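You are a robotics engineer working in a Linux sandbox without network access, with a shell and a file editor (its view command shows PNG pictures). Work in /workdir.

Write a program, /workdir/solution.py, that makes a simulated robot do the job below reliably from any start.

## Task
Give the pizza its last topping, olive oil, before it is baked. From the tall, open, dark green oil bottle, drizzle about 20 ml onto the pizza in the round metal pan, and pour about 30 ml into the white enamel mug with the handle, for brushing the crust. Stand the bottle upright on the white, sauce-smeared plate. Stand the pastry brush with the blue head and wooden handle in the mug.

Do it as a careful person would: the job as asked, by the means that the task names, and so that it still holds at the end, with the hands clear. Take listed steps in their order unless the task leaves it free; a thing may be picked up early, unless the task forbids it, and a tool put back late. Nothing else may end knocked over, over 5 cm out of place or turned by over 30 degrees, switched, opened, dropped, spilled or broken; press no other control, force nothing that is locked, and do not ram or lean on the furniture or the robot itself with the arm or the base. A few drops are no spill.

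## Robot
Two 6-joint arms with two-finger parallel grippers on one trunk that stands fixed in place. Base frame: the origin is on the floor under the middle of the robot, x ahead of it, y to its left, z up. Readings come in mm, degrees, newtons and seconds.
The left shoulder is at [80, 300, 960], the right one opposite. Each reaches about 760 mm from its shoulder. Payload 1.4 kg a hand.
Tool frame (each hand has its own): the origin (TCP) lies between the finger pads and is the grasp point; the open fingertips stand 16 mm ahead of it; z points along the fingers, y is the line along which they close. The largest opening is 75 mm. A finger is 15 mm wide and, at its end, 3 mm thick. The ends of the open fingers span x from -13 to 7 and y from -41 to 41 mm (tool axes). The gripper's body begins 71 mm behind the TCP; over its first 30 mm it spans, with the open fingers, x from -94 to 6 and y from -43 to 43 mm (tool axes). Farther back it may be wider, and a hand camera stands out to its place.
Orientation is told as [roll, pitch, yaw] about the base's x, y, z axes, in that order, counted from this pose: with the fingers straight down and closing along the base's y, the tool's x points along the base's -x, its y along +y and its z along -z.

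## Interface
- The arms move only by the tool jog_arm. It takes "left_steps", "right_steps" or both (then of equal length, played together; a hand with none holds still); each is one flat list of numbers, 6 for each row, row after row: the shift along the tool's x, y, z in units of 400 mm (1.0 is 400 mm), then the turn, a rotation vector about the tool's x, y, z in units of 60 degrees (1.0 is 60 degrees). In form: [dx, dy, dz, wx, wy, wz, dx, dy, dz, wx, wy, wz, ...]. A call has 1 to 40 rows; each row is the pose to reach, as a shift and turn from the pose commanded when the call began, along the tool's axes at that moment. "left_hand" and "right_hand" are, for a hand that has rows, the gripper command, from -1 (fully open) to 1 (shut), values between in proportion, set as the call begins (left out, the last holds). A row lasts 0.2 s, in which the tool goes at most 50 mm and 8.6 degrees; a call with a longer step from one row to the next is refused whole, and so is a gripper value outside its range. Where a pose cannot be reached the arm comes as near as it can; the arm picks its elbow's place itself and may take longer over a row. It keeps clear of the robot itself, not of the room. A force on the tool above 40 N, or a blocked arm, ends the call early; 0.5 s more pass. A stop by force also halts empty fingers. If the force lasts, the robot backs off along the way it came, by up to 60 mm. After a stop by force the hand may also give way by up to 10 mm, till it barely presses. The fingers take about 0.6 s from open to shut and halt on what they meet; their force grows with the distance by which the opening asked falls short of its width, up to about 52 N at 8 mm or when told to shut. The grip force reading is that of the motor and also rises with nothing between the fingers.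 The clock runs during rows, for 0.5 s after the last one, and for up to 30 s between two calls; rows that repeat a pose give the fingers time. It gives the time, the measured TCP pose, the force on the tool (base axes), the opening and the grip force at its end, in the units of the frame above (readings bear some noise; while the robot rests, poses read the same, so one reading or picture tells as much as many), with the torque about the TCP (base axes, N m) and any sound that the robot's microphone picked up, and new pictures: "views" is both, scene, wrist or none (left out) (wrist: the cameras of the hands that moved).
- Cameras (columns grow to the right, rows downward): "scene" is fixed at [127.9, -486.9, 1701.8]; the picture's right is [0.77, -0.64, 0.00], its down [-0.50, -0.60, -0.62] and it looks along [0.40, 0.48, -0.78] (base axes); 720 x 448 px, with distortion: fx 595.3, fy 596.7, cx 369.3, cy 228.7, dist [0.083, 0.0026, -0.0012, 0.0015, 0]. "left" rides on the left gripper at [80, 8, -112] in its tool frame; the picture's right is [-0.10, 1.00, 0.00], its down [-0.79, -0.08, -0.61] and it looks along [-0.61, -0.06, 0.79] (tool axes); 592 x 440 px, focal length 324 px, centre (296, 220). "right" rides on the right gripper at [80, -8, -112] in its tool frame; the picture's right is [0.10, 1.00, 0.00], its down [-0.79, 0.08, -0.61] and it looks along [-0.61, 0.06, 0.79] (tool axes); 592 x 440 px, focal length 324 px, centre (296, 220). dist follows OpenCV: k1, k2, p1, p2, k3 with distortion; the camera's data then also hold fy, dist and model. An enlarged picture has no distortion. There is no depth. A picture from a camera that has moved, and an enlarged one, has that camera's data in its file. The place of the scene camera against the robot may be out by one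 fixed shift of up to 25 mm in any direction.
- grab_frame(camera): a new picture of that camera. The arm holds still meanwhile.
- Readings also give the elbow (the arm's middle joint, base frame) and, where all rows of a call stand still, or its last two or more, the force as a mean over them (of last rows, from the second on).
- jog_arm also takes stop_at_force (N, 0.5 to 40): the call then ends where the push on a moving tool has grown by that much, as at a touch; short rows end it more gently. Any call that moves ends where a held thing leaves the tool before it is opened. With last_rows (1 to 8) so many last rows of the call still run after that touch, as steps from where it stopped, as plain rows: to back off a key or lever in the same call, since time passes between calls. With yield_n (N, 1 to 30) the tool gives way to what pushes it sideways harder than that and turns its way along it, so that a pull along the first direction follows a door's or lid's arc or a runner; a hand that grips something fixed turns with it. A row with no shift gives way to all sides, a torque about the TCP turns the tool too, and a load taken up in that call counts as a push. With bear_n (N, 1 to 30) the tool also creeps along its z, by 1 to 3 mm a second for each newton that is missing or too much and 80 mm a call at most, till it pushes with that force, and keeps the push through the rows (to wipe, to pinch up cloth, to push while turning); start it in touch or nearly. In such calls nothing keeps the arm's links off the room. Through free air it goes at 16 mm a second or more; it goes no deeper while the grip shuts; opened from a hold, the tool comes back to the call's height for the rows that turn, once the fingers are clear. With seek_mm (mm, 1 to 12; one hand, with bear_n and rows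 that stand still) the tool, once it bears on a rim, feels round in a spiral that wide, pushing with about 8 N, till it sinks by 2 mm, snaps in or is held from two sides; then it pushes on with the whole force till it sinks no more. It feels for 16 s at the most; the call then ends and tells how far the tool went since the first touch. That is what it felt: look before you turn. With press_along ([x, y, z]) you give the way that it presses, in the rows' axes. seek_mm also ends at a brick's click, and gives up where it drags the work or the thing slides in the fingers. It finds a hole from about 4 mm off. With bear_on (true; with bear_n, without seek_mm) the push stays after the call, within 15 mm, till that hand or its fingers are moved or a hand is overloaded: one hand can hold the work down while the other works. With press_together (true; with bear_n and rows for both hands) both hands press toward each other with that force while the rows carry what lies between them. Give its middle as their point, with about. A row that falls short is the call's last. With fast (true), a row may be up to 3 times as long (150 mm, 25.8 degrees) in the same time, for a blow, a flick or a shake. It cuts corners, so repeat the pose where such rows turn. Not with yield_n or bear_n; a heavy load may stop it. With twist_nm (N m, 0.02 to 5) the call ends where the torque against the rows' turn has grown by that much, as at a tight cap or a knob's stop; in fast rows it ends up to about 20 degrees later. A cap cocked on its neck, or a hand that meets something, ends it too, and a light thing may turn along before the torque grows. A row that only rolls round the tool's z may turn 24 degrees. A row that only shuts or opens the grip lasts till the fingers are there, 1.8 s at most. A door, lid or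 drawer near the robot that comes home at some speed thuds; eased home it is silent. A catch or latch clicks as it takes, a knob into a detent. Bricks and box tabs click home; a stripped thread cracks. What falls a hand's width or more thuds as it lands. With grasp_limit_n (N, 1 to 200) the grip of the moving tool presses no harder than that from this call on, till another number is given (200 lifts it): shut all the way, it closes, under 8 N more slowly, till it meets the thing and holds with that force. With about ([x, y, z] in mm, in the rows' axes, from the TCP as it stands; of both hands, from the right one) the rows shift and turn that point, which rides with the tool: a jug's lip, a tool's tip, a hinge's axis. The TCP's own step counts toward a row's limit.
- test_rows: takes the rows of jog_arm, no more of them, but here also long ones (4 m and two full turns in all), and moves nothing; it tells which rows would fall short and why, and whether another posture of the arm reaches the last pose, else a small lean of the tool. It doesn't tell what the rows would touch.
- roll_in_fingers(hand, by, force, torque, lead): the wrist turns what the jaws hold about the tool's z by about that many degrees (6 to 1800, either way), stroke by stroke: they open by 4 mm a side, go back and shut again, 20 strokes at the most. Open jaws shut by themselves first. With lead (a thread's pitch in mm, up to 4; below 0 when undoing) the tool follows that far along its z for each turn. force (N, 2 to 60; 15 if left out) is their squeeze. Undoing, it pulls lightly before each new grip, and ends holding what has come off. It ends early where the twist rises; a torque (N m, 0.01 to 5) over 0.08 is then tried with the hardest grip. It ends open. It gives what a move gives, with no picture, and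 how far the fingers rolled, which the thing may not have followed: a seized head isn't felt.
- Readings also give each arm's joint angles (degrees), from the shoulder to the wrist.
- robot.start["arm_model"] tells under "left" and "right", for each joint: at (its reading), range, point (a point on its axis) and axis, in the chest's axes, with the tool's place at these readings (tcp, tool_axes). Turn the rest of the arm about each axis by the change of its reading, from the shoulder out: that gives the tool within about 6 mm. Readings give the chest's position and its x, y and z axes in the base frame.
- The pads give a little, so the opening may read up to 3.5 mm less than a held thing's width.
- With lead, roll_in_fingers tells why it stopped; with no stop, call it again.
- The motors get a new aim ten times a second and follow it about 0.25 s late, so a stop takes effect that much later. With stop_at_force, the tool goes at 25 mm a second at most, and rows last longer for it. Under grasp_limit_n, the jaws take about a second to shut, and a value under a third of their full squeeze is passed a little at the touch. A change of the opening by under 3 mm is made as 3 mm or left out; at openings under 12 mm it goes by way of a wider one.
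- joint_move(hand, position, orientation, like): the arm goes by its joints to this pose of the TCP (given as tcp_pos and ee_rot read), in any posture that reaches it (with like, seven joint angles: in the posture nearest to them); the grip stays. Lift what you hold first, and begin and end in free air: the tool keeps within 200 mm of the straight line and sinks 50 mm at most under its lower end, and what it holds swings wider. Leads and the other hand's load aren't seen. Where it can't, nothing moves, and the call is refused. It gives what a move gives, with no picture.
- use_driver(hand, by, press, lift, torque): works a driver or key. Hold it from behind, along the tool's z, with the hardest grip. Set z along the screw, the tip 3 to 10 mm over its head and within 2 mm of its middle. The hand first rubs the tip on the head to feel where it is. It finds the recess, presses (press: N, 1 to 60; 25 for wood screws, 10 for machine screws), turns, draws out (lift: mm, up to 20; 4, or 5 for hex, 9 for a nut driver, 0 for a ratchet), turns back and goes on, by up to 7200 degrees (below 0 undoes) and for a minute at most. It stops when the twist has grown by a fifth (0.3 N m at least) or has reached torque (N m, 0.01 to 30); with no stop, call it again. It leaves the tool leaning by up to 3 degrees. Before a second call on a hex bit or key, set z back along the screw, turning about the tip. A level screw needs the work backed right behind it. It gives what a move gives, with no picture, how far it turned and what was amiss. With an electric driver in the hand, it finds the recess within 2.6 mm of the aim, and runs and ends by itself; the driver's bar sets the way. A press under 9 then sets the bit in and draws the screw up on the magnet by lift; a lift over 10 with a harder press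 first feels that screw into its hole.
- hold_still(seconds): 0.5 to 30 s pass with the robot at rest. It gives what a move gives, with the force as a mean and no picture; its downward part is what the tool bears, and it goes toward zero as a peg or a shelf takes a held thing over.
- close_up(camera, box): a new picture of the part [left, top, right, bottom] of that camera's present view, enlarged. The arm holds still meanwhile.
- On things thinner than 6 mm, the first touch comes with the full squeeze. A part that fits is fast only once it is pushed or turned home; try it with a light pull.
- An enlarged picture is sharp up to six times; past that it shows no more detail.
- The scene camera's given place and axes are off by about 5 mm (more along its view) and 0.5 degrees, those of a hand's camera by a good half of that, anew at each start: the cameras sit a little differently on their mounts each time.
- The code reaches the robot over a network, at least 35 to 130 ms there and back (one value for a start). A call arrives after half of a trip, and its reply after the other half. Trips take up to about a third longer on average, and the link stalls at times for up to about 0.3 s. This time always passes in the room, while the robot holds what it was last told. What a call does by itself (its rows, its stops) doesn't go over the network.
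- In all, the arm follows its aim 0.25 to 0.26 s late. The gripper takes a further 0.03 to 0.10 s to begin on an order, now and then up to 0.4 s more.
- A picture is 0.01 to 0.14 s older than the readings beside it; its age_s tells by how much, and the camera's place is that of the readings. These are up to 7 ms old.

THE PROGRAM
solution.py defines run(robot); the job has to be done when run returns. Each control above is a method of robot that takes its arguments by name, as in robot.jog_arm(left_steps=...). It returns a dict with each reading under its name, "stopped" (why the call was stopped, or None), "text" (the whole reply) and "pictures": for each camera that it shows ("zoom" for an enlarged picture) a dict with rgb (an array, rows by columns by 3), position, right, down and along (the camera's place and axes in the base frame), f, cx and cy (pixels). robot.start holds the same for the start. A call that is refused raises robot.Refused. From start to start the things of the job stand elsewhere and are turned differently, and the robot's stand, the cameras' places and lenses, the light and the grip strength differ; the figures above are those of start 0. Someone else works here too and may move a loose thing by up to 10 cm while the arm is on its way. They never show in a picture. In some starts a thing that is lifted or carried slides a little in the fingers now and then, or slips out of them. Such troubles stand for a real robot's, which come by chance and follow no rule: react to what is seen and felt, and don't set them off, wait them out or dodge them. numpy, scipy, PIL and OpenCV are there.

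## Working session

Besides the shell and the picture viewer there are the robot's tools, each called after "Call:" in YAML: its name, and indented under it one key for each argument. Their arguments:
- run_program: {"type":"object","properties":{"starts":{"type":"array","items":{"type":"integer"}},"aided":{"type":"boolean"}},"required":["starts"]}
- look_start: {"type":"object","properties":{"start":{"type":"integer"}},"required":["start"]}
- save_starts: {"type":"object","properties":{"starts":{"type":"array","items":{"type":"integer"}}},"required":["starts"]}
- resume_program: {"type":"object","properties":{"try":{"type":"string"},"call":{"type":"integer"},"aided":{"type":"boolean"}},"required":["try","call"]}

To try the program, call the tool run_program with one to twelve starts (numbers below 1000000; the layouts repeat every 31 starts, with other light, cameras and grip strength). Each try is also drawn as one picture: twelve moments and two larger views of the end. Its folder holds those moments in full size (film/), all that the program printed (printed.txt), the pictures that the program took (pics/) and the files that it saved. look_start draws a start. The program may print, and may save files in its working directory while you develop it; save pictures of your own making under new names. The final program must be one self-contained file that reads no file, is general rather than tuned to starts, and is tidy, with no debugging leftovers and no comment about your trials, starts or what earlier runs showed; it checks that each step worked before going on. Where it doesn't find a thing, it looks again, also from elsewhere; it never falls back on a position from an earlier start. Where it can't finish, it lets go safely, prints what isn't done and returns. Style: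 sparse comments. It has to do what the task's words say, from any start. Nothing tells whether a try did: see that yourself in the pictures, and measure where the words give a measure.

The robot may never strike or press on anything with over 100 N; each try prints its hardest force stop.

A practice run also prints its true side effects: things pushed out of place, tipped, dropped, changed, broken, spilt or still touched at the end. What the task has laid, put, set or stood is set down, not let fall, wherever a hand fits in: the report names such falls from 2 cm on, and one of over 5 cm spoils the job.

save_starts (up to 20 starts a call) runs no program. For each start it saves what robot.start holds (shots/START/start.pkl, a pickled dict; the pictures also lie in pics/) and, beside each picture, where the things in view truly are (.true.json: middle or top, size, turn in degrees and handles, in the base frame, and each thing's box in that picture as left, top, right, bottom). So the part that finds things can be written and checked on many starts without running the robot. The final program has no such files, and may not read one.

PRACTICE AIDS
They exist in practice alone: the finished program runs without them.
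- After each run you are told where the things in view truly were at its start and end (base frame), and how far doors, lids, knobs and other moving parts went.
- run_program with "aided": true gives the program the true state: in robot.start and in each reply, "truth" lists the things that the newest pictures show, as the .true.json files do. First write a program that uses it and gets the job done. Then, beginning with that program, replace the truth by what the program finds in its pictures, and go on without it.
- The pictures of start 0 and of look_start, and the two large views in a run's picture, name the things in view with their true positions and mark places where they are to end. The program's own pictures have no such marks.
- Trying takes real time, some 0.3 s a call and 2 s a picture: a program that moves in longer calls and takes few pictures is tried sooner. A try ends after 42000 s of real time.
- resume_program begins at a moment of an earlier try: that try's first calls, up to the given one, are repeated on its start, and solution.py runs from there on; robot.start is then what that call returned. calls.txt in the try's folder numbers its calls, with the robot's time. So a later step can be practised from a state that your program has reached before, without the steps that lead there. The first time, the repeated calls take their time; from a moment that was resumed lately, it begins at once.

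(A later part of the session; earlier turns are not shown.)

```bash
cd /workdir; cat src/calib.py src/plan.py
```

```text
def features(view):
    """Rays and descriptors, taken from the picture and from its top-down rectification."""
    sift = cv2.SIFT_create(2000, contrastThreshold=0.012, enable_precise_upscale=True)
    grey = cv2.cvtColor(view.rgb, cv2.COLOR_RGB2GRAY)
    plain = np.array([[1, 0, -view.centre[0]], [0, 1, -view.centre[1]], [0, 0, view.f]])
    flat = view.T[:3, :3].T @ [[1, 0, -520], [0, -1, 520], [0, 0, -280]]
    rays, codes = [], []
    for to_ray, size in ((plain, grey.shape), (flat, (1040, 1040))):
        ray = np.dstack([*np.mgrid[:size[0], :size[1]][::-1], np.ones(size)]) @ to_ray.T
        uv = (ray[..., :2] / np.maximum(ray[..., 2:], 1.0) * view.f + view.centre).astype(np.float32)
        free = cv2.erode(cv2.remap(view.free, uv, None, cv2.INTER_NEAREST), np.ones((7, 7))) * (ray[..., 2] > 1.0)
        x, y, w, h = cv2.boundingRect(free.astype(np.uint8))
        if min(w, h) < 50:
            continue
        image = cv2.remap(grey, uv[y:y + h, x:x + w], None, cv2.INTER_CUBIC, borderMode=cv2.BORDER_REPLICATE)
        points, found = sift.detectAndCompute(image, free[y:y + h, x:x + w].astype(np.uint8))
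        if len(points) >= 20:
            rays.append(unit(np.array([[p.pt[0] + x, p.pt[1] + y, 1.0] for p in points]) @ to_ray.T))
            codes.append(np.sqrt(found / found.sum(1, keepdims=True)))
    return list(zip(rays, codes))


def epipolar(Ti, Tj, A, B):
    """Angular miss of matched rays and its derivative by the turn and shift of both cameras."""
    a, b, base = A @ Ti[:3, :3].T, B @ Tj[:3, :3].T, Tj[:3, 3] - Ti[:3, 3]
    u, v = np.cross(b, base), np.cross(base, a)
    size = np.sqrt((u * u + v * v).sum(1))[:, None]
    normal = np.cross(a, b) / size
    miss = normal @ base
    normal -= np.outer(miss, base) / (base @ base)
    return miss, np.c_[np.cross(a, u) / size, -normal, np.cross(b, v) / size, normal]


def matches(views):
    found, pairs = [features(view) for view in views], []
    for i, j in itertools.combinations(range(len(views)), 2):
        rays = [np.zeros((0, 6))]
        for (A, a), (B, b) in zip(found[i], found[j]):
            alike = a @ b.T
            rows, best, back = np.arange(len(a)), alike.argmax(1), alike.argmax(0)
            first = alike[rows, best]
            alike[rows, best] = -1.0
            rays.append(np.c_[A, B[best]][(1.0 - first < 0.64 * (1.0 - alike.max(1))) & (back[best] == rows)])
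        A, B = np.hsplit(np.unique(np.vstack(rays), axis=0), 2)
        near = abs(epipolar(views[i].T, views[j].T, A, B)[0]) < 0.14
        A, B = A[near], B[near]
        if len(A) < 15:
            continue
        _, agree = cv2.findEssentialMat(A[:, :2] / A[:, 2:], B[:, :2] / B[:, 2:], np.eye(3), cv2.RANSAC, 0.999, 1 / FOCAL)
        if agree is not None and agree.sum() >= max(14, 0.4 * len(A)):
            pairs.append((i, j, A[agree.ravel() > 0], B[agree.ravel() > 0]))
    return pairs


class Calibration:
    """Fits both arms' errors so that matched rays meet and known rims lie level on one table."""

    def __init__(self, arms, views):
        self.arms, self.views, self.pairs = arms, views, matches(views)
        each = np.r_[np.repeat([0.5, 3.0, 0.3, 2.5], 3), 10.0, 4.0, 3.0]
        # Unknowns: each view's own small error, three rims' shifts, both arms' errors, the table's height.
        self.prior = np.r_[np.tile(np.repeat([math.radians(0.15), 1.0], 3), len(views)), [50.0, 50.0, 0.7] * 3, each, each, 50.0]
        self.x, self.count = np.zeros(len(self.prior)), 6 * len(views) + 9

    def place_views(self):
        """Sets the views' poses; gives the derivative of poses and rims by the unknowns."""
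        spread = np.eye(self.count, len(self.x))
        spread[self.count - 7::3, -1] = 1.0
        for i, view in enumerate(self.views):
            first, own = self.count + 15 * self.arms.index(view.arm), self.x[6 * i:6 * i + 6]
            view.arm.error = self.x[first:first + 15].copy()
            T = view.arm.camera(view.q, view.told, view.arm.error)
            for k, step in enumerate(np.eye(15) * 0.01):
                U = view.arm.camera(view.q, view.told, view.arm.error + step)
                D = U[:3, :3] @ T[:3, :3].T
                spread[6 * i:6 * i + 6, first + k] = np.r_[(D - D.T)[[2, 0, 1], [1, 2, 0]] / 2, U[:3, 3] - T[:3, 3]] / 0.01
            view.T = pose(turned(np.degrees(own[:3])) @ T[:3, :3], T[:3, 3] + own[3:])
        return spread

    def fit(self, scales, feet=None):
        """Gives the median miss of the matched rays in pixels."""
        for scale in scales:
            spread, terms = self.place_views(), []
            for i, j, A, B in self.pairs:
                miss, J = epipolar(self.views[i].T, self.views[j].T, A, B)
                terms.append((miss * FOCAL, J * FOCAL, min(scale, 0.6) if feet else scale, np.r_[6 * i:6 * i + 6, 6 * j:6 * j + 6]))
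            typical = float(np.median(abs(np.concatenate([term[0] for term in terms]))))
            for k, name in enumerate(feet or ()):
                own = np.arange(3) + self.count - 9 + 3 * k
                foot = feet[name] + spread[own] @ self.x
                for i, view in enumerate(self.views):
                    miss, J = rim_misses(name, view, foot, rim_points(name, view, foot, 3.0 + 2.0 * scale))
                    terms.append((miss, J, scale, np.r_[6 * i:6 * i + 6, own]))
            H, g = np.zeros((self.count, self.count)), np.zeros(self.count)
            for miss, J, width, own in terms:
                weighted = J.T / (width**2 + miss**2)
                H[np.ix_(own, own)] += weighted @ J
                g[own] += weighted @ miss
            self.x -= np.linalg.solve(spread.T @ H @ spread + np.diag(self.prior**-2.0), spread.T @ g + self.x / self.prior**2)
        self.place_views()
        return typical

    def level(self):
        """The median height at which well-spread rays meet."""
        heights = []
        for i, j, A, B in self.pairs:
            Ti, Tj = self.views[i].T, self.views[j].T
            a, b, base = A @ Ti[:3, :3].T, B @ Tj[:3, :3].T, Tj[:3, 3] - Ti[:3, 3]
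            ab = (a * b).sum(1)
            z = Ti[2, 3] + a[:, 2] * (a @ base - ab * (b @ base)) / (1.0 - ab**2 + 1e-9)
            heights += list(z[(ab < 0.985) & (z > 500.0)])
        return float(np.median(heights))


REST = np.array([-35.0, 0.0, 85.0, 75.0, 90.0, 0.0])
SURVEY = np.array([[-50, 5, 75, 80, 75, -75], [-30, -10, 90, 80, 70, -70], [-5, 25, 55, 80, 50, -60],
                   [15, 25, 55, 80, 50, -90], [40, -20, 95, 75, 100, -10], [50, -10, 90, 75, 115, 50],
                   [45, -15, 95, 80, 110, 65], [10, -15, 95, 80, 115, 65], REST], float)
STAND, STAND_HALF = np.array([30.0, 0.0, 600.0]), np.array([135.0, 445.0, 285.0])


def gaps(spheres, others):
    return np.linalg.norm(spheres[:, None, :3] - others[:, :3], axis=2) - spheres[:, 3:] - others[:, 3]


class Space:
    """What an arm keeps clear of: a floor, upright posts (x, y, radius, top) and spheres."""

    def __init__(self, arm, floor, posts=(), spheres=(), gap=None):
        self.arm, self.floor, self.gap = arm, floor, gap
        self.posts, self.others = np.reshape(posts, (-1, 4)), np.reshape(spheres, (-1, 4))

    def room(self, q):
        s = self.arm.spheres(q, self.gap)
        p, r = s[:, :3], s[:, 3]
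        stand = np.linalg.norm(np.maximum(abs(p[:-3] - STAND) - STAND_HALF, 0.0), axis=1) - r[:-3]
        room = min((p[:, 2] - r).min() - self.floor, stand.min(), (np.hypot(p[:, 0] + 50.0, p[:, 1]) - r).min() - 40.0,
                   gaps(s[:-10], s[-4:]).min() + 10.0)
        if len(self.posts):
            aside = np.linalg.norm(p[:, None, :2] - self.posts[:, :2], axis=2) - self.posts[:, 2]
            room = min(room, (np.hypot(np.maximum(aside, 0.0), np.maximum(p[:, 2:] - self.posts[:, 3], 0.0)) - r[:, None]).min())
        return min(room, gaps(s, self.others).min() - 10.0) if len(self.others) else room

    def route(self, start, goal, margin=25.0, allowed=lambda q: True):
        """Joint waypoints from start to goal, found by two growing trees, or None."""
        ends = [(q, self.room(q) - 3.0) for q in (start, goal)]

        def fine(q):
            need = min(margin, *(room + 0.5 * abs(q - end).max() for end, room in ends))
            return self.room(q) > need and allowed(q)

        clear = lambda a, b: all(fine(q) for q in between(a, b, 3.0))
        if clear(start, goal):
            return [goal]
        random, trees = np.random.default_rng(0), ([[start]], [[goal]])
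        low, high = (LIMITS + self.arm.error[:6, None] + [3.0, -3.0]).T
        for n in range(1500):
            target = start + (goal - start) * random.uniform() + random.normal(0.0, 12.0 + 0.04 * n, 6)
            target, reached = np.clip(target, low, high), []
            for tree in trees:
                branch = min(tree, key=lambda nodes: abs(nodes[-1] - target).max())
                steps = between(branch[-1], target, 3.0)
                free = list(itertools.takewhile(fine, steps))
                if len(free) == len(steps):
                    reached.append(branch + [target])
                if len(free) > 2:
                    tree.append(branch + [free[-1]])
            if len(reached) == 2:
                nodes, path = reached[0] + reached[1][-2::-1], []
                while len(nodes) > 1:
                    far = next((k for k in range(len(nodes) - 1, 1, -1) if clear(nodes[0], nodes[k])), 1)
                    nodes = nodes[far:]
                    path.append(nodes[0])
                return path
        return None


def rise(arm, height):
    """Go straight up, leaning the fingers forward only where the wrist needs it."""
    T, path = arm.tool(), []
    across, lean = rz(SIDE[arm.hand] * arm.aim[0])[:, 1], 0.0
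    for z in np.arange(T[2, 3] + 15.0, height + 15.0, 15.0):
        for lean in np.arange(lean, 60.0, 2.0):
            q, room = arm.solve(pose(turned(-lean * across) @ T[:3, :3], [*T[:2, 3], z]))
            if room > 0.0:
                path.append(q)
                break
    if path:
        arm.follow(path)
```

```bash
cd /workdir; cat src/find.py
```

```text
# Rims: radius, height over the table, and the brightness across them from inside to outside.
RIMS = {"pan": (180.6, 44.0, (-0.5, 1.0, -0.5)), "plate": (99.3, 19.0, (1.0, 0.0, -1.0)),
        "mug": (43.0, 78.0, (0.5, -1.0, 0.5))}


def edge_field(log, free, blur):
    """Edge directions as doubled angles, with a strength that saturates."""
    soft = cv2.GaussianBlur(log, (0, 0), max(0.8, blur / 2.0))
    gx, gy = cv2.Sobel(soft, -1, 1, 0) / 8.0, cv2.Sobel(soft, -1, 0, 1) / 8.0
    xx, yy, xy = (gx * gx).mean(2), (gy * gy).mean(2), (gx * gy).mean(2)
    size = np.sqrt(xx + yy) + 1e-6
    weight = cv2.erode(free, np.ones((5, 5))) / (size * (size + 0.03 / max(1.0, blur / 1.6)))
    return cv2.GaussianBlur(np.dstack([(xx - yy) * weight, 2.0 * xy * weight]), (0, 0), blur)


def grid(middle, half, step):
    across = np.arange(-round(half / step), round(half / step) + 1) * step
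    return np.dstack(np.meshgrid(middle[0] + across, middle[1] + across))


def spread(view, image, xy, z):
    """The picture laid onto a level grid, and where it was seen."""
    uv = view.project(np.dstack([xy, np.full(xy.shape[:2], z)])).astype(np.float32)
    return cv2.remap(image, uv, None, cv2.INTER_LINEAR), cv2.remap(view.free, uv, None, cv2.INTER_LINEAR)


def peaks(score, count, apart):
    score, found = score.copy(), []
    for _ in range(count):
        i, j = np.unravel_index(score.argmax(), score.shape)
        found.append((i, j))
        score[max(0, i - apart):i + apart + 1, max(0, j - apart):j + apart + 1] = -9.0
    return found


def ring(centre, radius, count=90):
    turn = np.arange(count) * 2.0 * math.pi / count
    return centre + radius * np.c_[np.cos(turn), np.sin(turn), np.zeros(count)]


def rim_points(name, view, foot, reach):
    """Where a rim shows within reach (mm) of its expected place: ring indices, pixels, normals, count in view."""
    radius, height, profile = RIMS[name]
    uv = view.project(ring(foot + height * UP, radius))
    along = unit(np.roll(uv, -1, 0) - np.roll(uv, 1, 0))
    normal = np.c_[-along[:, 1], along[:, 0]]
    pixel = view.f / np.linalg.norm(foot + height * UP - view.T[:3, 3])
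    side, far = int(4 * max(2.0, 2.6 * pixel)), int(4 * max(2.0, reach * pixel))
    offsets = np.arange(-far - side, far + side + 1) / 4.0
    grey = cv2.GaussianBlur(view.log.mean(2), (0, 0), max(0.6, side / 16.0))
    across = sample(grey, uv[:, None] + normal[:, None] * offsets[:, None])
    answer = sum(w * across[:, k * side:k * side + 2 * far + 1] for k, w in enumerate(profile))
    best, seen = answer.argmax(1), sample(view.free, uv) > 0.99
    good = seen & (answer.max(1) > 0.07) & (best > 0) & (best < 2 * far)
    return np.flatnonzero(good), (uv + normal * offsets[best + side, None])[good], normal[good], seen.sum()


def rim_misses(name, view, foot, points):
    """Pixel misses, and their derivative by the camera's turn and shift and by the foot point."""
    radius, height, _ = RIMS[name]
    rim, normal = ring(foot + height * UP, radius)[points[0]], points[2]
    uv, away = view.project(rim), rim - view.T[:3, 3]
    pull = np.c_[normal * view.f, -(normal * (uv - view.centre)).sum(1)] @ view.T[:3, :3].T / (away @ view.T[:3, 2:3])
    return ((uv - points[1]) * normal).sum(1), np.c_[np.cross(pull, away), -pull, pull]


def fit_rim(name, views, foot, loose):
    """The fitted foot point and the share of the visible rim that agrees with it."""
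    level, share = foot[2], 0.0
    for reach in (8.0, 6.0, 4.0):
        marks = [(view, rim_points(name, view, foot, reach)) for view in views]
        if sum(len(points[0]) for _, points in marks) < 20:
            return foot, 0.0
        for _ in range(4):
            rows = [np.c_[rim_misses(name, view, foot, points)] * np.linalg.norm(foot - view.T[:3, 3]) / view.f
                    for view, points in marks]
            miss, J = np.vstack(rows)[:, 0], np.vstack(rows)[:, 7:]
            weighted = J.T / (1.0 + (4.0 * miss / reach) ** 2)
            foot = foot - np.linalg.solve(weighted @ J + np.diag([0.01, 0.01, loose**-2]),
                                          weighted @ miss + UP * (foot[2] - level) / loose**2)
        share = (abs(miss) < 1.5).sum() / (sum(points[3] for _, points in marks) + 10.0)
    return foot, share


def rim_candidates(name, views, middle, half, count):
    radius, height, _ = RIMS[name]
    xy = grid(middle, half + radius, 3.0)
    field, seen = 0.0, 0.0
    for view in views:
        log, free = spread(view, view.log, xy, middle[2] + height)
        field, seen = field + edge_field(log, free, 1.2), seen + free
    x, y = grid((0.0, 0.0), radius + 6.0, 3.0).transpose(2, 0, 1)
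    r = np.hypot(x, y) + 1e-6
    band = np.exp(-((r - radius) / 3.0) ** 2)
    band /= band.sum()
    blend = lambda image, kernel: cv2.filter2D(np.ascontiguousarray(image), -1, kernel, borderType=cv2.BORDER_CONSTANT)
    score = blend(field[..., 0], band * (x * x - y * y) / r**2) + blend(field[..., 1], band * 2 * x * y / r**2)
    score /= blend(seen, band) + 0.25 * math.sqrt(len(views))
    score[abs(xy - middle[:2]).max(2) > half] = -9.0
    return [(np.array([*xy[i, j], middle[2]]), score[i, j]) for i, j in peaks(score, count, 6)]


# The bottle's sections: height, outer half-width, squareness. Its labels are on the -y and +y faces.
SECTIONS = np.array([[0, 29, 4.8], [4, 31, 4.8], [192, 31, 4.8], [202, 28.5, 3.6], [215, 20.5, 2.4], [228, 13.6, 2],
                     [288, 13.6, 2]])
TALL, WALL, BOTTOM = 288.0, 3.0, 8.0
LABELS = ((-1.0, 25.5, (89.0, 165.0), (20.0, 165.0)), (1.0, 22.0, (37.0, 144.5), (37.0, 144.5)))


def section(z, inset=0.0, count=72):
    half, power = (np.interp(z, SECTIONS[:, 0], column) for column in SECTIONS.T[1:])
    way = ring(np.zeros(3), 1.0, count)
    return way * (half - inset) / (abs(way) ** power).sum(1, keepdims=True) ** (1.0 / power) + z * UP


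def shell(heights, inset):
    """Points, normals and upward tangents of the glass, section by section."""
    points = np.array([section(z, inset) for z in heights])
    up = unit(np.array([section(z + 1.0, inset) - section(z - 1.0, inset) for z in heights]))
    return points, unit(np.cross(np.roll(points, -1, 1) - np.roll(points, 1, 1), up)), up


SHELLS = shell(np.arange(10.0, 284.0, 7.0), 0.0), shell(np.arange(14.0, 190.0, 10.0), WALL)


def bottle_edges(eye):
    """Points and directions of the edges that show from the eye, all in the bottle's frame."""
    parts = []
    for points, normals, up in SHELLS:
        facing, rows = abs((normals * unit(eye - points)).sum(2)), np.arange(len(points))
        left = np.cross(eye, points)[..., 2] > 0.0
        for side in (left, ~left):
            pick = np.where(side, facing, 9.0).argmin(1)
            parts.append(np.c_[points[rows, pick], up[rows, pick]][facing[rows, pick] < 0.15])
    for z, count in ((1.5, 36), (TALL, 12)):
        loop = section(z, count=count)
        loop = np.c_[loop, unit(np.roll(loop, -1, 0) - np.roll(loop, 1, 0))]
        parts.append(loop[(loop[:, :2] @ eye[:2] > 0.0) | (z == TALL)])
    for side, half, levels, (low, high) in LABELS:
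        if side * eye[1] - 31.0 > 0.2 * abs(eye[0]):
            depth = lambda x: side * 31.0 * (1.0 - abs(x / 31.0) ** 4.8) ** (1 / 4.8)
            parts.append([[x, depth(x), z, 1, 0, 0] for z in levels for x in np.linspace(4.0 - half, half - 4.0, 12)])
            parts.append([[x, depth(x), z, 0, 0, 1] for x in (-half, half) for z in np.linspace(low + 4, high - 4, 14)])
    return np.hsplit(np.vstack(parts), 2)


def edge_votes(view, points, ways, blur):
    """How well the picture's edges follow the given ones (blur in pixels), and which of them are in view."""
    if blur not in view.fields:
        view.fields[blur] = np.dstack([edge_field(view.log, view.free, blur), view.free])
    uv = view.project(points)
    x, y = np.moveaxis(unit(view.project(points + ways) - uv), -1, 0)
    field = sample(view.fields[blur], uv)
    return field[..., 0] * (y * y - x * x) - field[..., 1] * 2.0 * x * y, field[..., 2]


def bottle_score(views, B, blur, shifts=np.zeros((1, 3))):
    """Mean edge agreement of the bottle at pose B, for each shift; blur in mm."""
    votes, seen = 0.0, 40.0
    for view in views:
        points, ways = bottle_edges(apply(inv(B), view.T[:3, 3]))
        pixels = blur * view.f / np.linalg.norm(apply(B, 140.0 * UP) - view.T[:3, 3])
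        pixels = 1.5 ** max(0, round(math.log(pixels, 1.5)))
        vote, free = edge_votes(view, apply(B, points) + shifts[:, None], ways @ B[:3, :3].T, pixels)
        votes, seen = votes + vote.sum(1), seen + free.sum(1)
    return votes / seen


def climb(score, steps, rounds=4):
    """The offsets from zero, found by a shrinking pattern search, at which the score is highest."""
    x, best = np.zeros(len(steps)), score(np.zeros(len(steps)))
    for size in 0.5 ** np.arange(rounds):
        for _ in range(8):
            before = x
            for step in np.diag(steps) * size:
                for trial in (x + step, x - step):
                    value = score(trial)
                    if value > best:
                        x, best = trial, value
                        break
            if x is before:
                break
            value = score(2.0 * x - before)
            if value > best:
                x, best = 2.0 * x - before, value
    return x, best


def standing(x):
    return pose(rz(x[3]), x[:3])


def fit_bottle(views, B, reach=0.0, turns=(0.0,)):
    """The pose and score of a standing bottle near B."""
    views = [view for view in views if sample(view.free, view.project(apply(B, np.outer([20, 80, 140, 200], UP)))).any()]
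    if not views:
        return B, 0.0
    shifts = np.c_[grid((0.0, 0.0), reach, 3.0).reshape(-1, 2), np.zeros((2 * round(reach / 3.0) + 1) ** 2)]
    scores = np.array([bottle_score(views, B @ standing([0, 0, 0, turn]), 2.5, shifts) for turn in turns])
    fits = []
    for k in np.argsort(-scores.max(1))[:3]:
        C = shifted(shifts[scores[k].argmax()]) @ B @ standing([0, 0, 0, turns[k]])
        for blur in (2.5, 1.0):
            held = lambda x: 0.002 * (C[2, 3] + x[2] - B[2, 3]) ** 2
            x, score = climb(lambda x: bottle_score(views, C @ standing(x), blur)[0] - held(x), [blur, blur, 1.0, 2 * blur], 3)
            C = C @ standing(x)
        fits.append((C, score))
    return max(fits, key=lambda fit: fit[1])


def tint(view, table, weights, low, high):
    """A 0..1 map of one colour contrast, counted from the table's own colour."""
    contrast = cv2.GaussianBlur(view.log, (0, 0), 0.7) @ np.float32(weights)
    patch, free = spread(view, contrast, grid((560.0, 60.0), 500.0, 10.0), table)
    bright = spread(view, view.log.min(2), grid((560.0, 60.0), 500.0, 10.0), table)[0][free > 0.99]
    neutral = np.median(patch[free > 0.99][bright >= np.median(bright)]) if len(bright) > 30 else 0.0
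    return np.clip((contrast - np.clip(neutral, -0.15, 0.15) - low) / (high - low), 0.0, 1.0).astype(np.float32)


def find_bottle(views, middle, half):
    xy, green, seen = grid(middle, half, 5.0), 0.0, 3.0
    for view in views:
        image = tint(view, middle[2], (-0.6, 1.0, -0.4), 0.06, 0.16)
        for z in (25.0, 60.0, 100.0, 140.0, 180.0, 210.0):
            value, free = spread(view, image, xy, middle[2] + z)
            green, seen = green + value * free, seen + free
    score = cv2.GaussianBlur(green / seen, (0, 0), 3.0)
    places = [(i, j) for i, j in peaks(score, 3, 8) if score[i, j] > 0.7 * score.max()]
    fits = [fit_bottle(views, shifted([*xy[i, j], middle[2]]), 27.0, np.arange(0.0, 360.0, 12.0)) for i, j in places]
    return max(fits, key=lambda fit: fit[1]) if fits else (shifted(middle), 0.0)


def brush_masks(u, v):
    """Weights for wood and for blue at places along and across the brush; its head is at +u."""
    box = lambda low, high, half: (np.clip(np.minimum(u - low, high - u) / 3.0 + 0.5, 0, 1)
                                   * np.clip((half - abs(v)) / 3.0 + 0.5, 0, 1))
    masks = []
    for low, high, half in ((-102.0, 44.0, 9.0), (44.0, 103.0, 18.0)):
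        inner, outer = box(low, high, half), box(low - 10.0, high + 10.0, half + 12.0)
        masks.append(inner / inner.sum() - (outer - inner) / (outer - inner).sum())
    return masks


def find_brush(views, middle, half):
    z, maps = middle[2] + 6.0, []
    for view in views:
        wood = tint(view, middle[2], (1, 0, -1), 0.15, 0.35) * (1.0 - tint(view, middle[2], (1, -1, 0), 0.45, 0.6))
        maps.append(np.dstack([wood, tint(view, middle[2], (0, -1, 1), 0.18, 0.33)]))

    def mosaic(xy):
        total, seen = 0.0, 0.02
        for view, image in zip(views, maps):
            value, free = spread(view, image, xy, z)
            weight = free[..., None] * (400.0 / np.linalg.norm(np.dstack([xy, np.full(free.shape, z)]) - view.T[:3, 3], axis=2, keepdims=True)) ** 2
            total, seen = total + value * weight, seen + weight
        return (total / seen).astype(np.float32)

    xy, best = grid(middle, half + 110.0, 4.0), (0.0, middle[:2], 0.0)
    image, kernel = mosaic(xy), grid((0.0, 0.0), 120.0, 4.0)
    for yaw in np.arange(0.0, 360.0, 6.0):
        masks = brush_masks(*(kernel @ rz(yaw)[:2, :2]).transpose(2, 0, 1))
        wood, blue = (cv2.filter2D(image[..., k].copy(), -1, masks[k], borderType=cv2.BORDER_CONSTANT) for k in (0, 1))
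        score = np.maximum(wood, 0.0) * (0.15 + np.maximum(blue, 0.0)) * (abs(xy - middle[:2]).max(2) <= half)
        if score.max() > best[0]:
            best = (score.max(), xy.reshape(-1, 2)[score.argmax()], yaw)
    B, xy = standing([*best[1], z, best[2]]), grid(best[1], 135.0, 1.5)
    image = mosaic(xy)

    def agreement(x):
        C = B @ standing([x[0], x[1], 0.0, x[2]])
        masks = brush_masks(*((xy - C[:2, 3]) @ C[:2, :2]).transpose(2, 0, 1))
        return max(0.0, (image[..., 0] * masks[0]).sum()) * (0.15 + max(0.0, (image[..., 1] * masks[1]).sum()))

    x, score = climb(agreement, [3.0, 2.0, 2.0])
    return B @ standing([x[0], x[1], 0.0, x[2]]), score
```

```bash
cd /workdir; cat src/moves.py; cat src/dbg.py; cat off.py; cat t22.py; cat t21.py
```

```text
GRIP_HEIGHT, NECK_HEIGHT = 135.0, 255.0
BOTTLE_BALLS = np.array([[0, 0, z, 39] for z in (36, 75, 115, 155, 190)] + [[0, 0, 238, 16], [0, 0, 274, 16]], float)
BRUSH_BALLS = np.array([[u, 0, 0, 18 if u > 40 else 12] for u in range(-92, 100, 22)], float)
BRUSH_GAP = 44.0


@contextlib.contextmanager
def holding(arm, inside, shape, weight, centre=0.0):
    """Plan as if the arm held a thing whose pose in the tool's frame is inside."""
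    before = arm.weight, arm.centre, arm.held
    arm.hold(inside, shape, weight, centre)
    try:
        yield
    finally:
        arm.weight, arm.centre, arm.held = before


def ease(space, poses, enough=-99.0):
    """How comfortably the arm passes these tool poses: 1 is ample, under 0 is impossible."""
    least, before = 9.0, None
    for T in poses:
        q, room = space.arm.solve(T)
        least = min(least, room / 12.0)
        if least > max(0.0, enough):
            least = min(least, (space.room(q) - 2.0) / 25.0, (84.0 - abs(q[4] - 90.0)) / 15.0)
        if least <= max(0.0, enough) or (before is not None and abs(q - before).max() > 60.0):
            return -1.0
        before = q
    return least


def choose(options):
    """The best of (cost, rate, result), where rate(enough) gives the ease; as (worth, result) or None."""
    best = None
    for cost, rate, result in sorted(options, key=lambda option: option[0]):
        enough = best[0] + cost if best else 0.0
        if enough >= 1.0:
            break
        value = min(1.0, rate(enough))
        if value > max(0.0, enough):
            best = (value - cost, result)
    return best


def side_grip(pitch):
    return pose(ry(pitch) @ FLANGE, [0.0, 0.0, GRIP_HEIGHT])


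def way_in(stand, grip, back):
    """Tool poses from above and behind a bottle to its grip; stand's x is the way of approach."""
    return [stand @ shifted(by) @ grip for by in ([-back, 0, 70.0], [-62.0, 0, 5.0], [-30.0, 0, 0], [0, 0, 0])]


def grasp_options(space, B, grip):
    for quarter, back in itertools.product(range(4), (100.0, 66.0)):
        poses = way_in(B @ standing([0, 0, 0, 90.0 * quarter]), grip, back)
        yield (100.0 - back) / 150.0, functools.partial(ease, space, poses), (poses, quarter)


def landing_options(space, spot, inside, way, slack):
    """Ways to stand the held bottle near the spot; way is the direction of approach in the bottle's frame."""
    outward = unit((spot - [60.0, -300.0 * SIDE[space.arm.hand], 0.0]) * [1, 1, 0])
    ahead = math.degrees(math.atan2(outward[1], outward[0]))
    grip = standing([0, 0, 0, -way]) @ inv(inside)
    for short, turn, back in itertools.product(np.arange(0.0, slack + 1.0, 4.0), range(-70, 71, 10), (100.0, 66.0)):
        stand = standing([*(spot - short * outward), ahead + turn])
        out = way_in(stand, grip, back)
        down = [stand @ shifted([-0.4 * rise, 0.0, rise]) @ grip for rise in (90.0, 40.0)] + [shifted(12.0 * UP) @ out[-1], out[-1]]

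        def rate(enough, down=down, out=out):
            with holding(space.arm, inside, np.zeros((0, 4)), 0.0):
                value = ease(space, out, enough)
            return min(value, ease(space, down[:2], enough), max(0.0, space.arm.solve(down[-1])[1]) / 12.0) if value > 0 else value

        yield short / 40.0 + abs(turn) / 400.0 + (100.0 - back) / 200.0, rate, (down, out)


class Tipping:
    """Poses of a bottle that tips toward heading, with its lip over the spot at the tilt where oil starts."""

    def __init__(self, spot, heading, spin, onset):
        self.spot, self.heading, self.spin, self.onset = np.array(spot, float), heading, spin, onset

    def turn(self, tilt):
        return rz(self.heading) @ ry(tilt) @ rz(self.spin)

    def at(self, tilt):
        pivot = self.spot + 12.0 * UP - self.turn(self.onset) @ UP * (TALL - GRIP_HEIGHT)
        raised = 105.0 * max(0.0, 1.0 - (tilt / (self.onset - 6.0)) ** 2)
        return pose(self.turn(tilt), pivot + raised * UP - self.turn(tilt) @ UP * GRIP_HEIGHT)


def tipping_options(space, spots, inside, way, onset, sweep):
    """spots are (cost, point of the lip); sweep lists the level shifts that the lip goes through."""
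    for (cost, spot), heading, side, skew in itertools.product(spots, range(0, 360, 12), (-90.0, 90.0), (0.0, -15.0, 15.0)):
        tip = Tipping(spot, heading, side + skew - way, onset)

        def rate(enough, tip=tip):
            poses = [tip.at(tilt) @ inv(inside) for tilt in (onset + 7.0, onset - 6.0, 0.75 * onset, 0.5 * onset, 0.25 * onset, 0.0)]
            value = ease(space, poses, enough)
            for by in sweep:
                value = min(value, ease(space, [shifted(by) @ poses[0], shifted(by) @ poses[2]], enough)) if value > 0 else value
            return value

        yield cost + abs(skew) / 100.0, rate, tip


def neck_options(space, B, goal):
    """Ways to carry the standing bottle by its neck, just off the table, from B to goal."""
    turn = rotvec(B[:3, :3].T @ goal[:3, :3])
    for heading, pitch in itertools.product(range(0, 360, 15), (75.0, 60.0, 45.0, 30.0)):
        grip = pose(rz(heading) @ ry(pitch) @ FLANGE, NECK_HEIGHT * UP)
        carry = [pose(B[:3, :3] @ turned(turn * t), B[:3, 3] * (1 - t) + goal[:3, 3] * t) @ grip for t in np.linspace(0, 1, 5)]
        off = shifted([0.0, 0.0, -75.0])
        poses = [carry[0] @ off, *carry, carry[-1] @ off]
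        yield (75.0 - pitch) / 200.0, functools.partial(ease, space, poses), poses


def brush_grip(flip, lean, roll):
    """The tool's pose in the brush's frame, with the fingertips at the table."""
    R = rx(roll) @ ry(lean) @ rz(flip) @ DOWN
    tips = np.array([[-9.0, 0.0, 16.0], [4.0, 0.0, 16.0]]) @ R.T
    return pose(R, np.array([-58.0, 0.0, -6.0]) - tips[tips[:, 2].argmin()] + 8.0 * abs(math.sin(math.radians(roll))) * UP)


def mug_way(mug, heading):
    """Brush poses on the way into the mug, the last one leaning on its rim."""
    R = rz(heading) @ ry(90.0 - 35.0)
    out = rz(heading)[:, 0]
    return [pose(R, mug + side * out + rise * UP - 103.0 * R[:, 0]) for side, rise in ((0.0, 135.0), (2.0, 95.0), (21.0, 9.0))]


def mug_options(space, mug, inside):
    for heading in range(0, 360, 10):
        poses = [K @ inv(inside) for K in mug_way(mug, heading)]
        poses.append(shifted(25.0 * UP) @ poses[-1] @ shifted([0.0, 0.0, -60.0]))
        yield 0.0, functools.partial(ease, space, poses), (poses, heading)


def viewpoints(space, target, wish, hidden=(), rows=(60.0, 120.0), columns=170.0, seed=0):
    """Joint angles from which the camera sees the target, best first by the cost wish(way to the eye, distance)."""
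    arm, random, count = space.arm, np.random.default_rng(seed), 5000
    heading, rise = random.uniform(0.0, 2.0 * math.pi, count), np.radians(random.uniform(5.0, 85.0, count))
    ways = np.c_[np.cos(rise) * np.cos(heading), np.cos(rise) * np.sin(heading), np.sin(rise)]
    far = random.uniform(210.0, 620.0, count)
    pixels = np.c_[random.uniform(-columns, columns, count), random.uniform(*rows, count) - HEIGHT / 2, np.full(count, FOCAL)]
    cost, hidden = wish(ways, far), np.reshape(hidden, (-1, 4))
    along = np.clip(ways @ (hidden[:, :3] - target).T, 0.0, far[:, None])
    clear = np.linalg.norm(target + along[..., None] * ways[:, None] - hidden[:, :3], axis=2) > hidden[:, 3]
    frame = lambda ahead, up: np.array([ahead, unit(np.cross(up, ahead)), np.cross(ahead, unit(np.cross(up, ahead)))]).T
    for k in np.argsort(cost):
        if cost[k] > 50.0 or not clear[k].all():
            continue
        seen = frame(arm.mount[:3, :3] @ unit(pixels[k]), np.array([-1.0, 0.0, 0.0]))
        for roll in (0.0, -30.0, 30.0, -60.0, 60.0):
            R = frame(-ways[k], UP) @ rx(roll) @ seen.T
            T = pose(R, target + far[k] * ways[k] - R @ arm.mount[:3, 3])
            if ik(arm.hand, T)[1] > -3.0:
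                q, room = arm.solve(T)
                if room > 3.0 and abs(q[4] - 90.0) < 72.0 and space.room(q) > 28.0:
                    yield q
                    break


import pickle, time as _time
np.set_printoptions(precision=1, suppress=True, linewidth=170)
REC = {'views': [], 'notes': []}
LOGF = open('log.txt', 'w')
def log(*a):
    print(*a, file=LOGF); LOGF.flush()
def note(tag, **k):
    REC['notes'].append((tag, len(REC['views']), k))
_look = Arm.look
def _traced(self, *a, **k):
    import sys
    v = _look(self, *a, **k)
    v.n = len(REC['views']); f = sys._getframe(1); names = []
    while f and len(names) < 4:
        names.append(f.f_code.co_name); f = f.f_back
    REC['views'].append(dict(v=v, by=names, clock=self.clock, truth=REC.get('truth')))
    return v
Arm.look = _traced
class Spy:
    def __init__(s, robot): s.r = robot; s.start = robot.start; s.Refused = robot.Refused; s.n = 0; REC['truth0'] = REC['truth'] = robot.start.get('truth'); REC['calls'] = []
    def __getattr__(s, n):
        f = getattr(s.r, n)
        def g(**k):
            r = f(**k); s.n += 1
            if r.get('truth'): REC['truth'] = r['truth']
            REC['calls'].append((n, k, {a: b for a, b in r.items() if a != 'pictures'}))
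            return r
        return g
def dump(arms):
    out = dict(REC); out['views'] = []
    for e in REC['views']:
        v = e['v']
        out['views'].append(dict(hand=v.arm.hand, q=v.q, told=v.told, T=v.T, f=v.f, centre=v.centre, by=e['by'], clock=e['clock'], truth=e['truth'], sig=v.rgb[::97, ::89].copy()))
    out['error'] = {a.hand: a.error for a in arms}; out['mount'] = {a.hand: a.mount for a in arms}
    pickle.dump(out, open('rec.pkl', 'wb'))
"""Offline access to recorded tries."""
import sys,glob,pickle,json,os,types,time
import numpy as np,cv2
from mont import mont
np.set_printoptions(precision=1,suppress=True,linewidth=170)
def build(*names):
    m=types.ModuleType('sol'); src=''.join(open(f'/workdir/src/{n}.py').read() for n in names if os.path.exists(f'/workdir/src/{n}.py'))
    open('/tmp/sol_off.py','w').write(src); exec(compile(src,'/tmp/sol_off.py','exec'),m.__dict__); return m
S=build('kin','arm','calib','plan','find','moves','oil','job')
def truth(i):
    th={}
    for c in ('left','right','scene'):
        for t in json.load(open(f'/workdir/shots/{i%31}/pics/000_{c}.true.json'))['things']: th[t['name']]=t
    return th
class FakeRobot:
    def __init__(s,i=0): s.start=pickle.load(open(f'/workdir/shots/{i}/start.pkl','rb'))
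    class Refused(Exception): pass
def arms_of(rec=None,i=0):
    r=FakeRobot(i); A=[S.Arm(r,h) for h in S.SIDE]
    if rec:
        for a in A: a.error=rec['error'][a.hand].copy(); a.mount=rec['mount'][a.hand]
    return A
def load(d,sel=None):
    if not os.path.isdir(d): d=sorted(glob.glob(f'/workdir/runs/*_start{d}'))[-1]
    rec=pickle.load(open(d+'/rec.pkl','rb')); A=arms_of(rec)
    fs=[f for f in sorted(glob.glob(d+'/pics/*.png')) if not os.path.basename(f).startswith('000_')]
    assert len(fs)>=len(rec['views']),(len(fs),len(rec['views']))
    V=[]
    for k,(e,f) in enumerate(zip(rec['views'],fs)):
        if sel and not sel(k,e): V.append(None); continue
        rgb=np.ascontiguousarray(cv2.imread(f)[:,:,::-1]); assert (rgb[::97,::89]==e['sig']).all(),f
        a=A[e['hand']=='right']; T=e['told']; a.read=e['q']
        v=S.View(a,dict(rgb=rgb,f=e['f'],cx=e['centre'][0]+.5,cy=e['centre'][1]+.5,right=T[:3,0],down=T[:3,1],along=T[:3,2],position=T[:3,3]))
        v.T=e['T']; v.file=f; v.by=e['by']; v.n=k; v.clock=e['clock']; v.truth=e['truth']; V.append(v)
    rec['dir']=d; rec['start']=int(d.split('start')[-1])
    return rec,A,V
def bgr(v): return np.ascontiguousarray(v.rgb[:,:,::-1])
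def dots(im,uv,col=(0,0,255),s=1,r=1):
    for u in np.reshape(uv,(-1,2)):
        if np.isfinite(u).all() and abs(u).max()<5e3: cv2.circle(im,(int(round(((u[0]+.5)*s-.5)*8)),int(round(((u[1]+.5)*s-.5)*8))),int(r*8),col,-1,cv2.LINE_AA,3)
    return im
def label(im,t): cv2.putText(im,str(t),(5,18),0,0.55,(0,255,255),1); return im
def show(ims,cols=3,scale=1,name='a'): cv2.imwrite(f'/workdir/v/{name}.png',mont(ims,cols,scale))
def mugc(t):
    a=np.radians(t['yaw']); return np.array(t['centre'][:2])-16*np.array([np.cos(a),np.sin(a)])
from off import *
def world(i):
    th=truth(i); g=lambda n:np.array([*th[n]['centre'][:2],740.])
    return dict(pan=g('pizza pan'),plate=g('side plate'),mug=np.r_[mugc(th['enamel mug']),740],B=S.standing([*g('olive oil bottle'),th['olive oil bottle']['yaw']]),K=S.standing([*g('pastry brush')+[0,0,6],th['pastry brush']['yaw']]))
def posts(w): return [[*w['pan'][:2],185,786],[*w['plate'][:2],101,760],[*w['mug'][:2],46,820],[*w['mug'][:2],78,810]]
if __name__=='__main__':
  A=arms_of()
  for i in range(31):
    w=world(i); a=A[i!=26]; t=time.time(); o=[]
    low=S.Space(a,740+38,posts(w))
    for pitch in (10,16,22):
        grip=S.side_grip(pitch); r=S.choose(S.grasp_options(low,w['B'],grip))
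        with S.holding(a,S.inv(grip),S.BOTTLE_BALLS[1:],8.5,110):
            l=S.choose(S.landing_options(low,w['plate']+9*S.UP,S.inv(grip),0,28))
        o.append(f"{pitch}: g{r[0] if r else -9:5.2f} l{l[0] if l else -9:5.2f} s{np.linalg.norm((l[1][0][-1][:3,3]-w['plate'])[:2]) if l else 0:2.0f}")
    grip=S.side_grip(16)
    with S.holding(a,S.inv(grip),S.BOTTLE_BALLS,8.5,110):
        out=S.unit((w['pan']-[60,-300*S.SIDE[a.hand],0])*[1,1,0])
        p=S.choose(S.tipping_options(low,[(d/150+(z-125)/100,w['pan']-d*out+z*S.UP) for d in (0,25,50) for z in (125,145)],S.inv(grip),0,84,[45*S.rz(k)[:,0] for k in (0,90,180,270)]))
        m=S.choose(S.tipping_options(low,[((z-125)/100,w['mug']+z*S.UP) for z in (125,145,165)],S.inv(grip),0,86,[]))
    f=lambda p,c:f"{p[0]:.2f} {np.linalg.norm((p[1].spot-c)[:2]):.0f} z{p[1].spot[2]-740:.0f} h{p[1].heading} s{p[1].spin:.0f}" if p else None
    print(i,' | '.join(o),'| pan',f(p,w['pan']),'| mug',f(m,w['mug']),'t%.0f'%(time.time()-t))
from off import *
def yaw(B): return np.degrees(np.arctan2(B[1,0],B[0,0]))
def cal(d):
    rec,A,V=load(d); st=rec['start']; f=f'v/cal{st}.pkl'
    if not os.path.exists(f):
        W=V[:18]
        for a in A: a.error[:]=0
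        for v in W: v.T=v.arm.camera(v.q,v.told,v.arm.error)
        C=S.Calibration(A,W); e=C.fit((30,15,8,4,2,1,1,.6,.6,.6)); z=C.level()-8
        feet={n:S.fit_rim(n,W,S.rim_candidates(n,W,np.array([560,100,z]),620,1)[0][0],20.)[0] for n in S.RIMS}
        zz=np.mean([f[2] for f in feet.values()]); feet={n:np.r_[f[:2],zz] for n,f in feet.items()}
        C.fit((3,2,2,1,1,1,.7,.7,.7,.7),feet)
        o=[S.fit_rim(n,W,f+[0,0,C.x[-1]]+C.x[C.count-9+3*k:][:3],20.)[0] for k,(n,f) in enumerate(feet.items())]
        pickle.dump(({a.hand:a.error for a in A},[v.T for v in V],o),open(f,'wb'))
    err,Ts,feet=pickle.load(open(f,'rb'))
    for v,T in zip(V,Ts): v.T=T
    for a in A: a.error=err[a.hand]
    return rec,A,V,feet
if __name__=='__main__':
  for d in sys.argv[1:]:
    rec,A,V,feet=cal(d); st=rec['start']; th=truth(st); z=np.mean([f[2] for f in feet]); t=time.time()
    B,s=S.find_bottle(V[:18],np.array([560,100,z]),620); b=th['olive oil bottle']; t1=time.time()
    K,k=S.find_brush(V[:18],np.array([560,100,z]),620); c=th['pastry brush']
    print(st,'mug',feet[2]-[*mugc(th['enamel mug']),740],'bottle',B[:3,3]-[*b['centre'][:2],740],'%.1f %.2f'%(S.wrap(yaw(B)-b['yaw']),s),'brush',K[:3,3]-c['centre'],'%.1f %.2f'%(S.wrap(yaw(K)-c['yaw']),k),'t %.1f %.1f'%(t1-t,time.time()-t1))
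    for v in V[18:]:
        if abs(v.f/324.4-2.2)<.05:
            C,s=S.fit_bottle([v],B,6.); print('  ',v.n,(C-B)[:3,3],'%.1f %.2f'%(S.wrap(yaw(C)-yaw(B)),s),end='')
    print()
```

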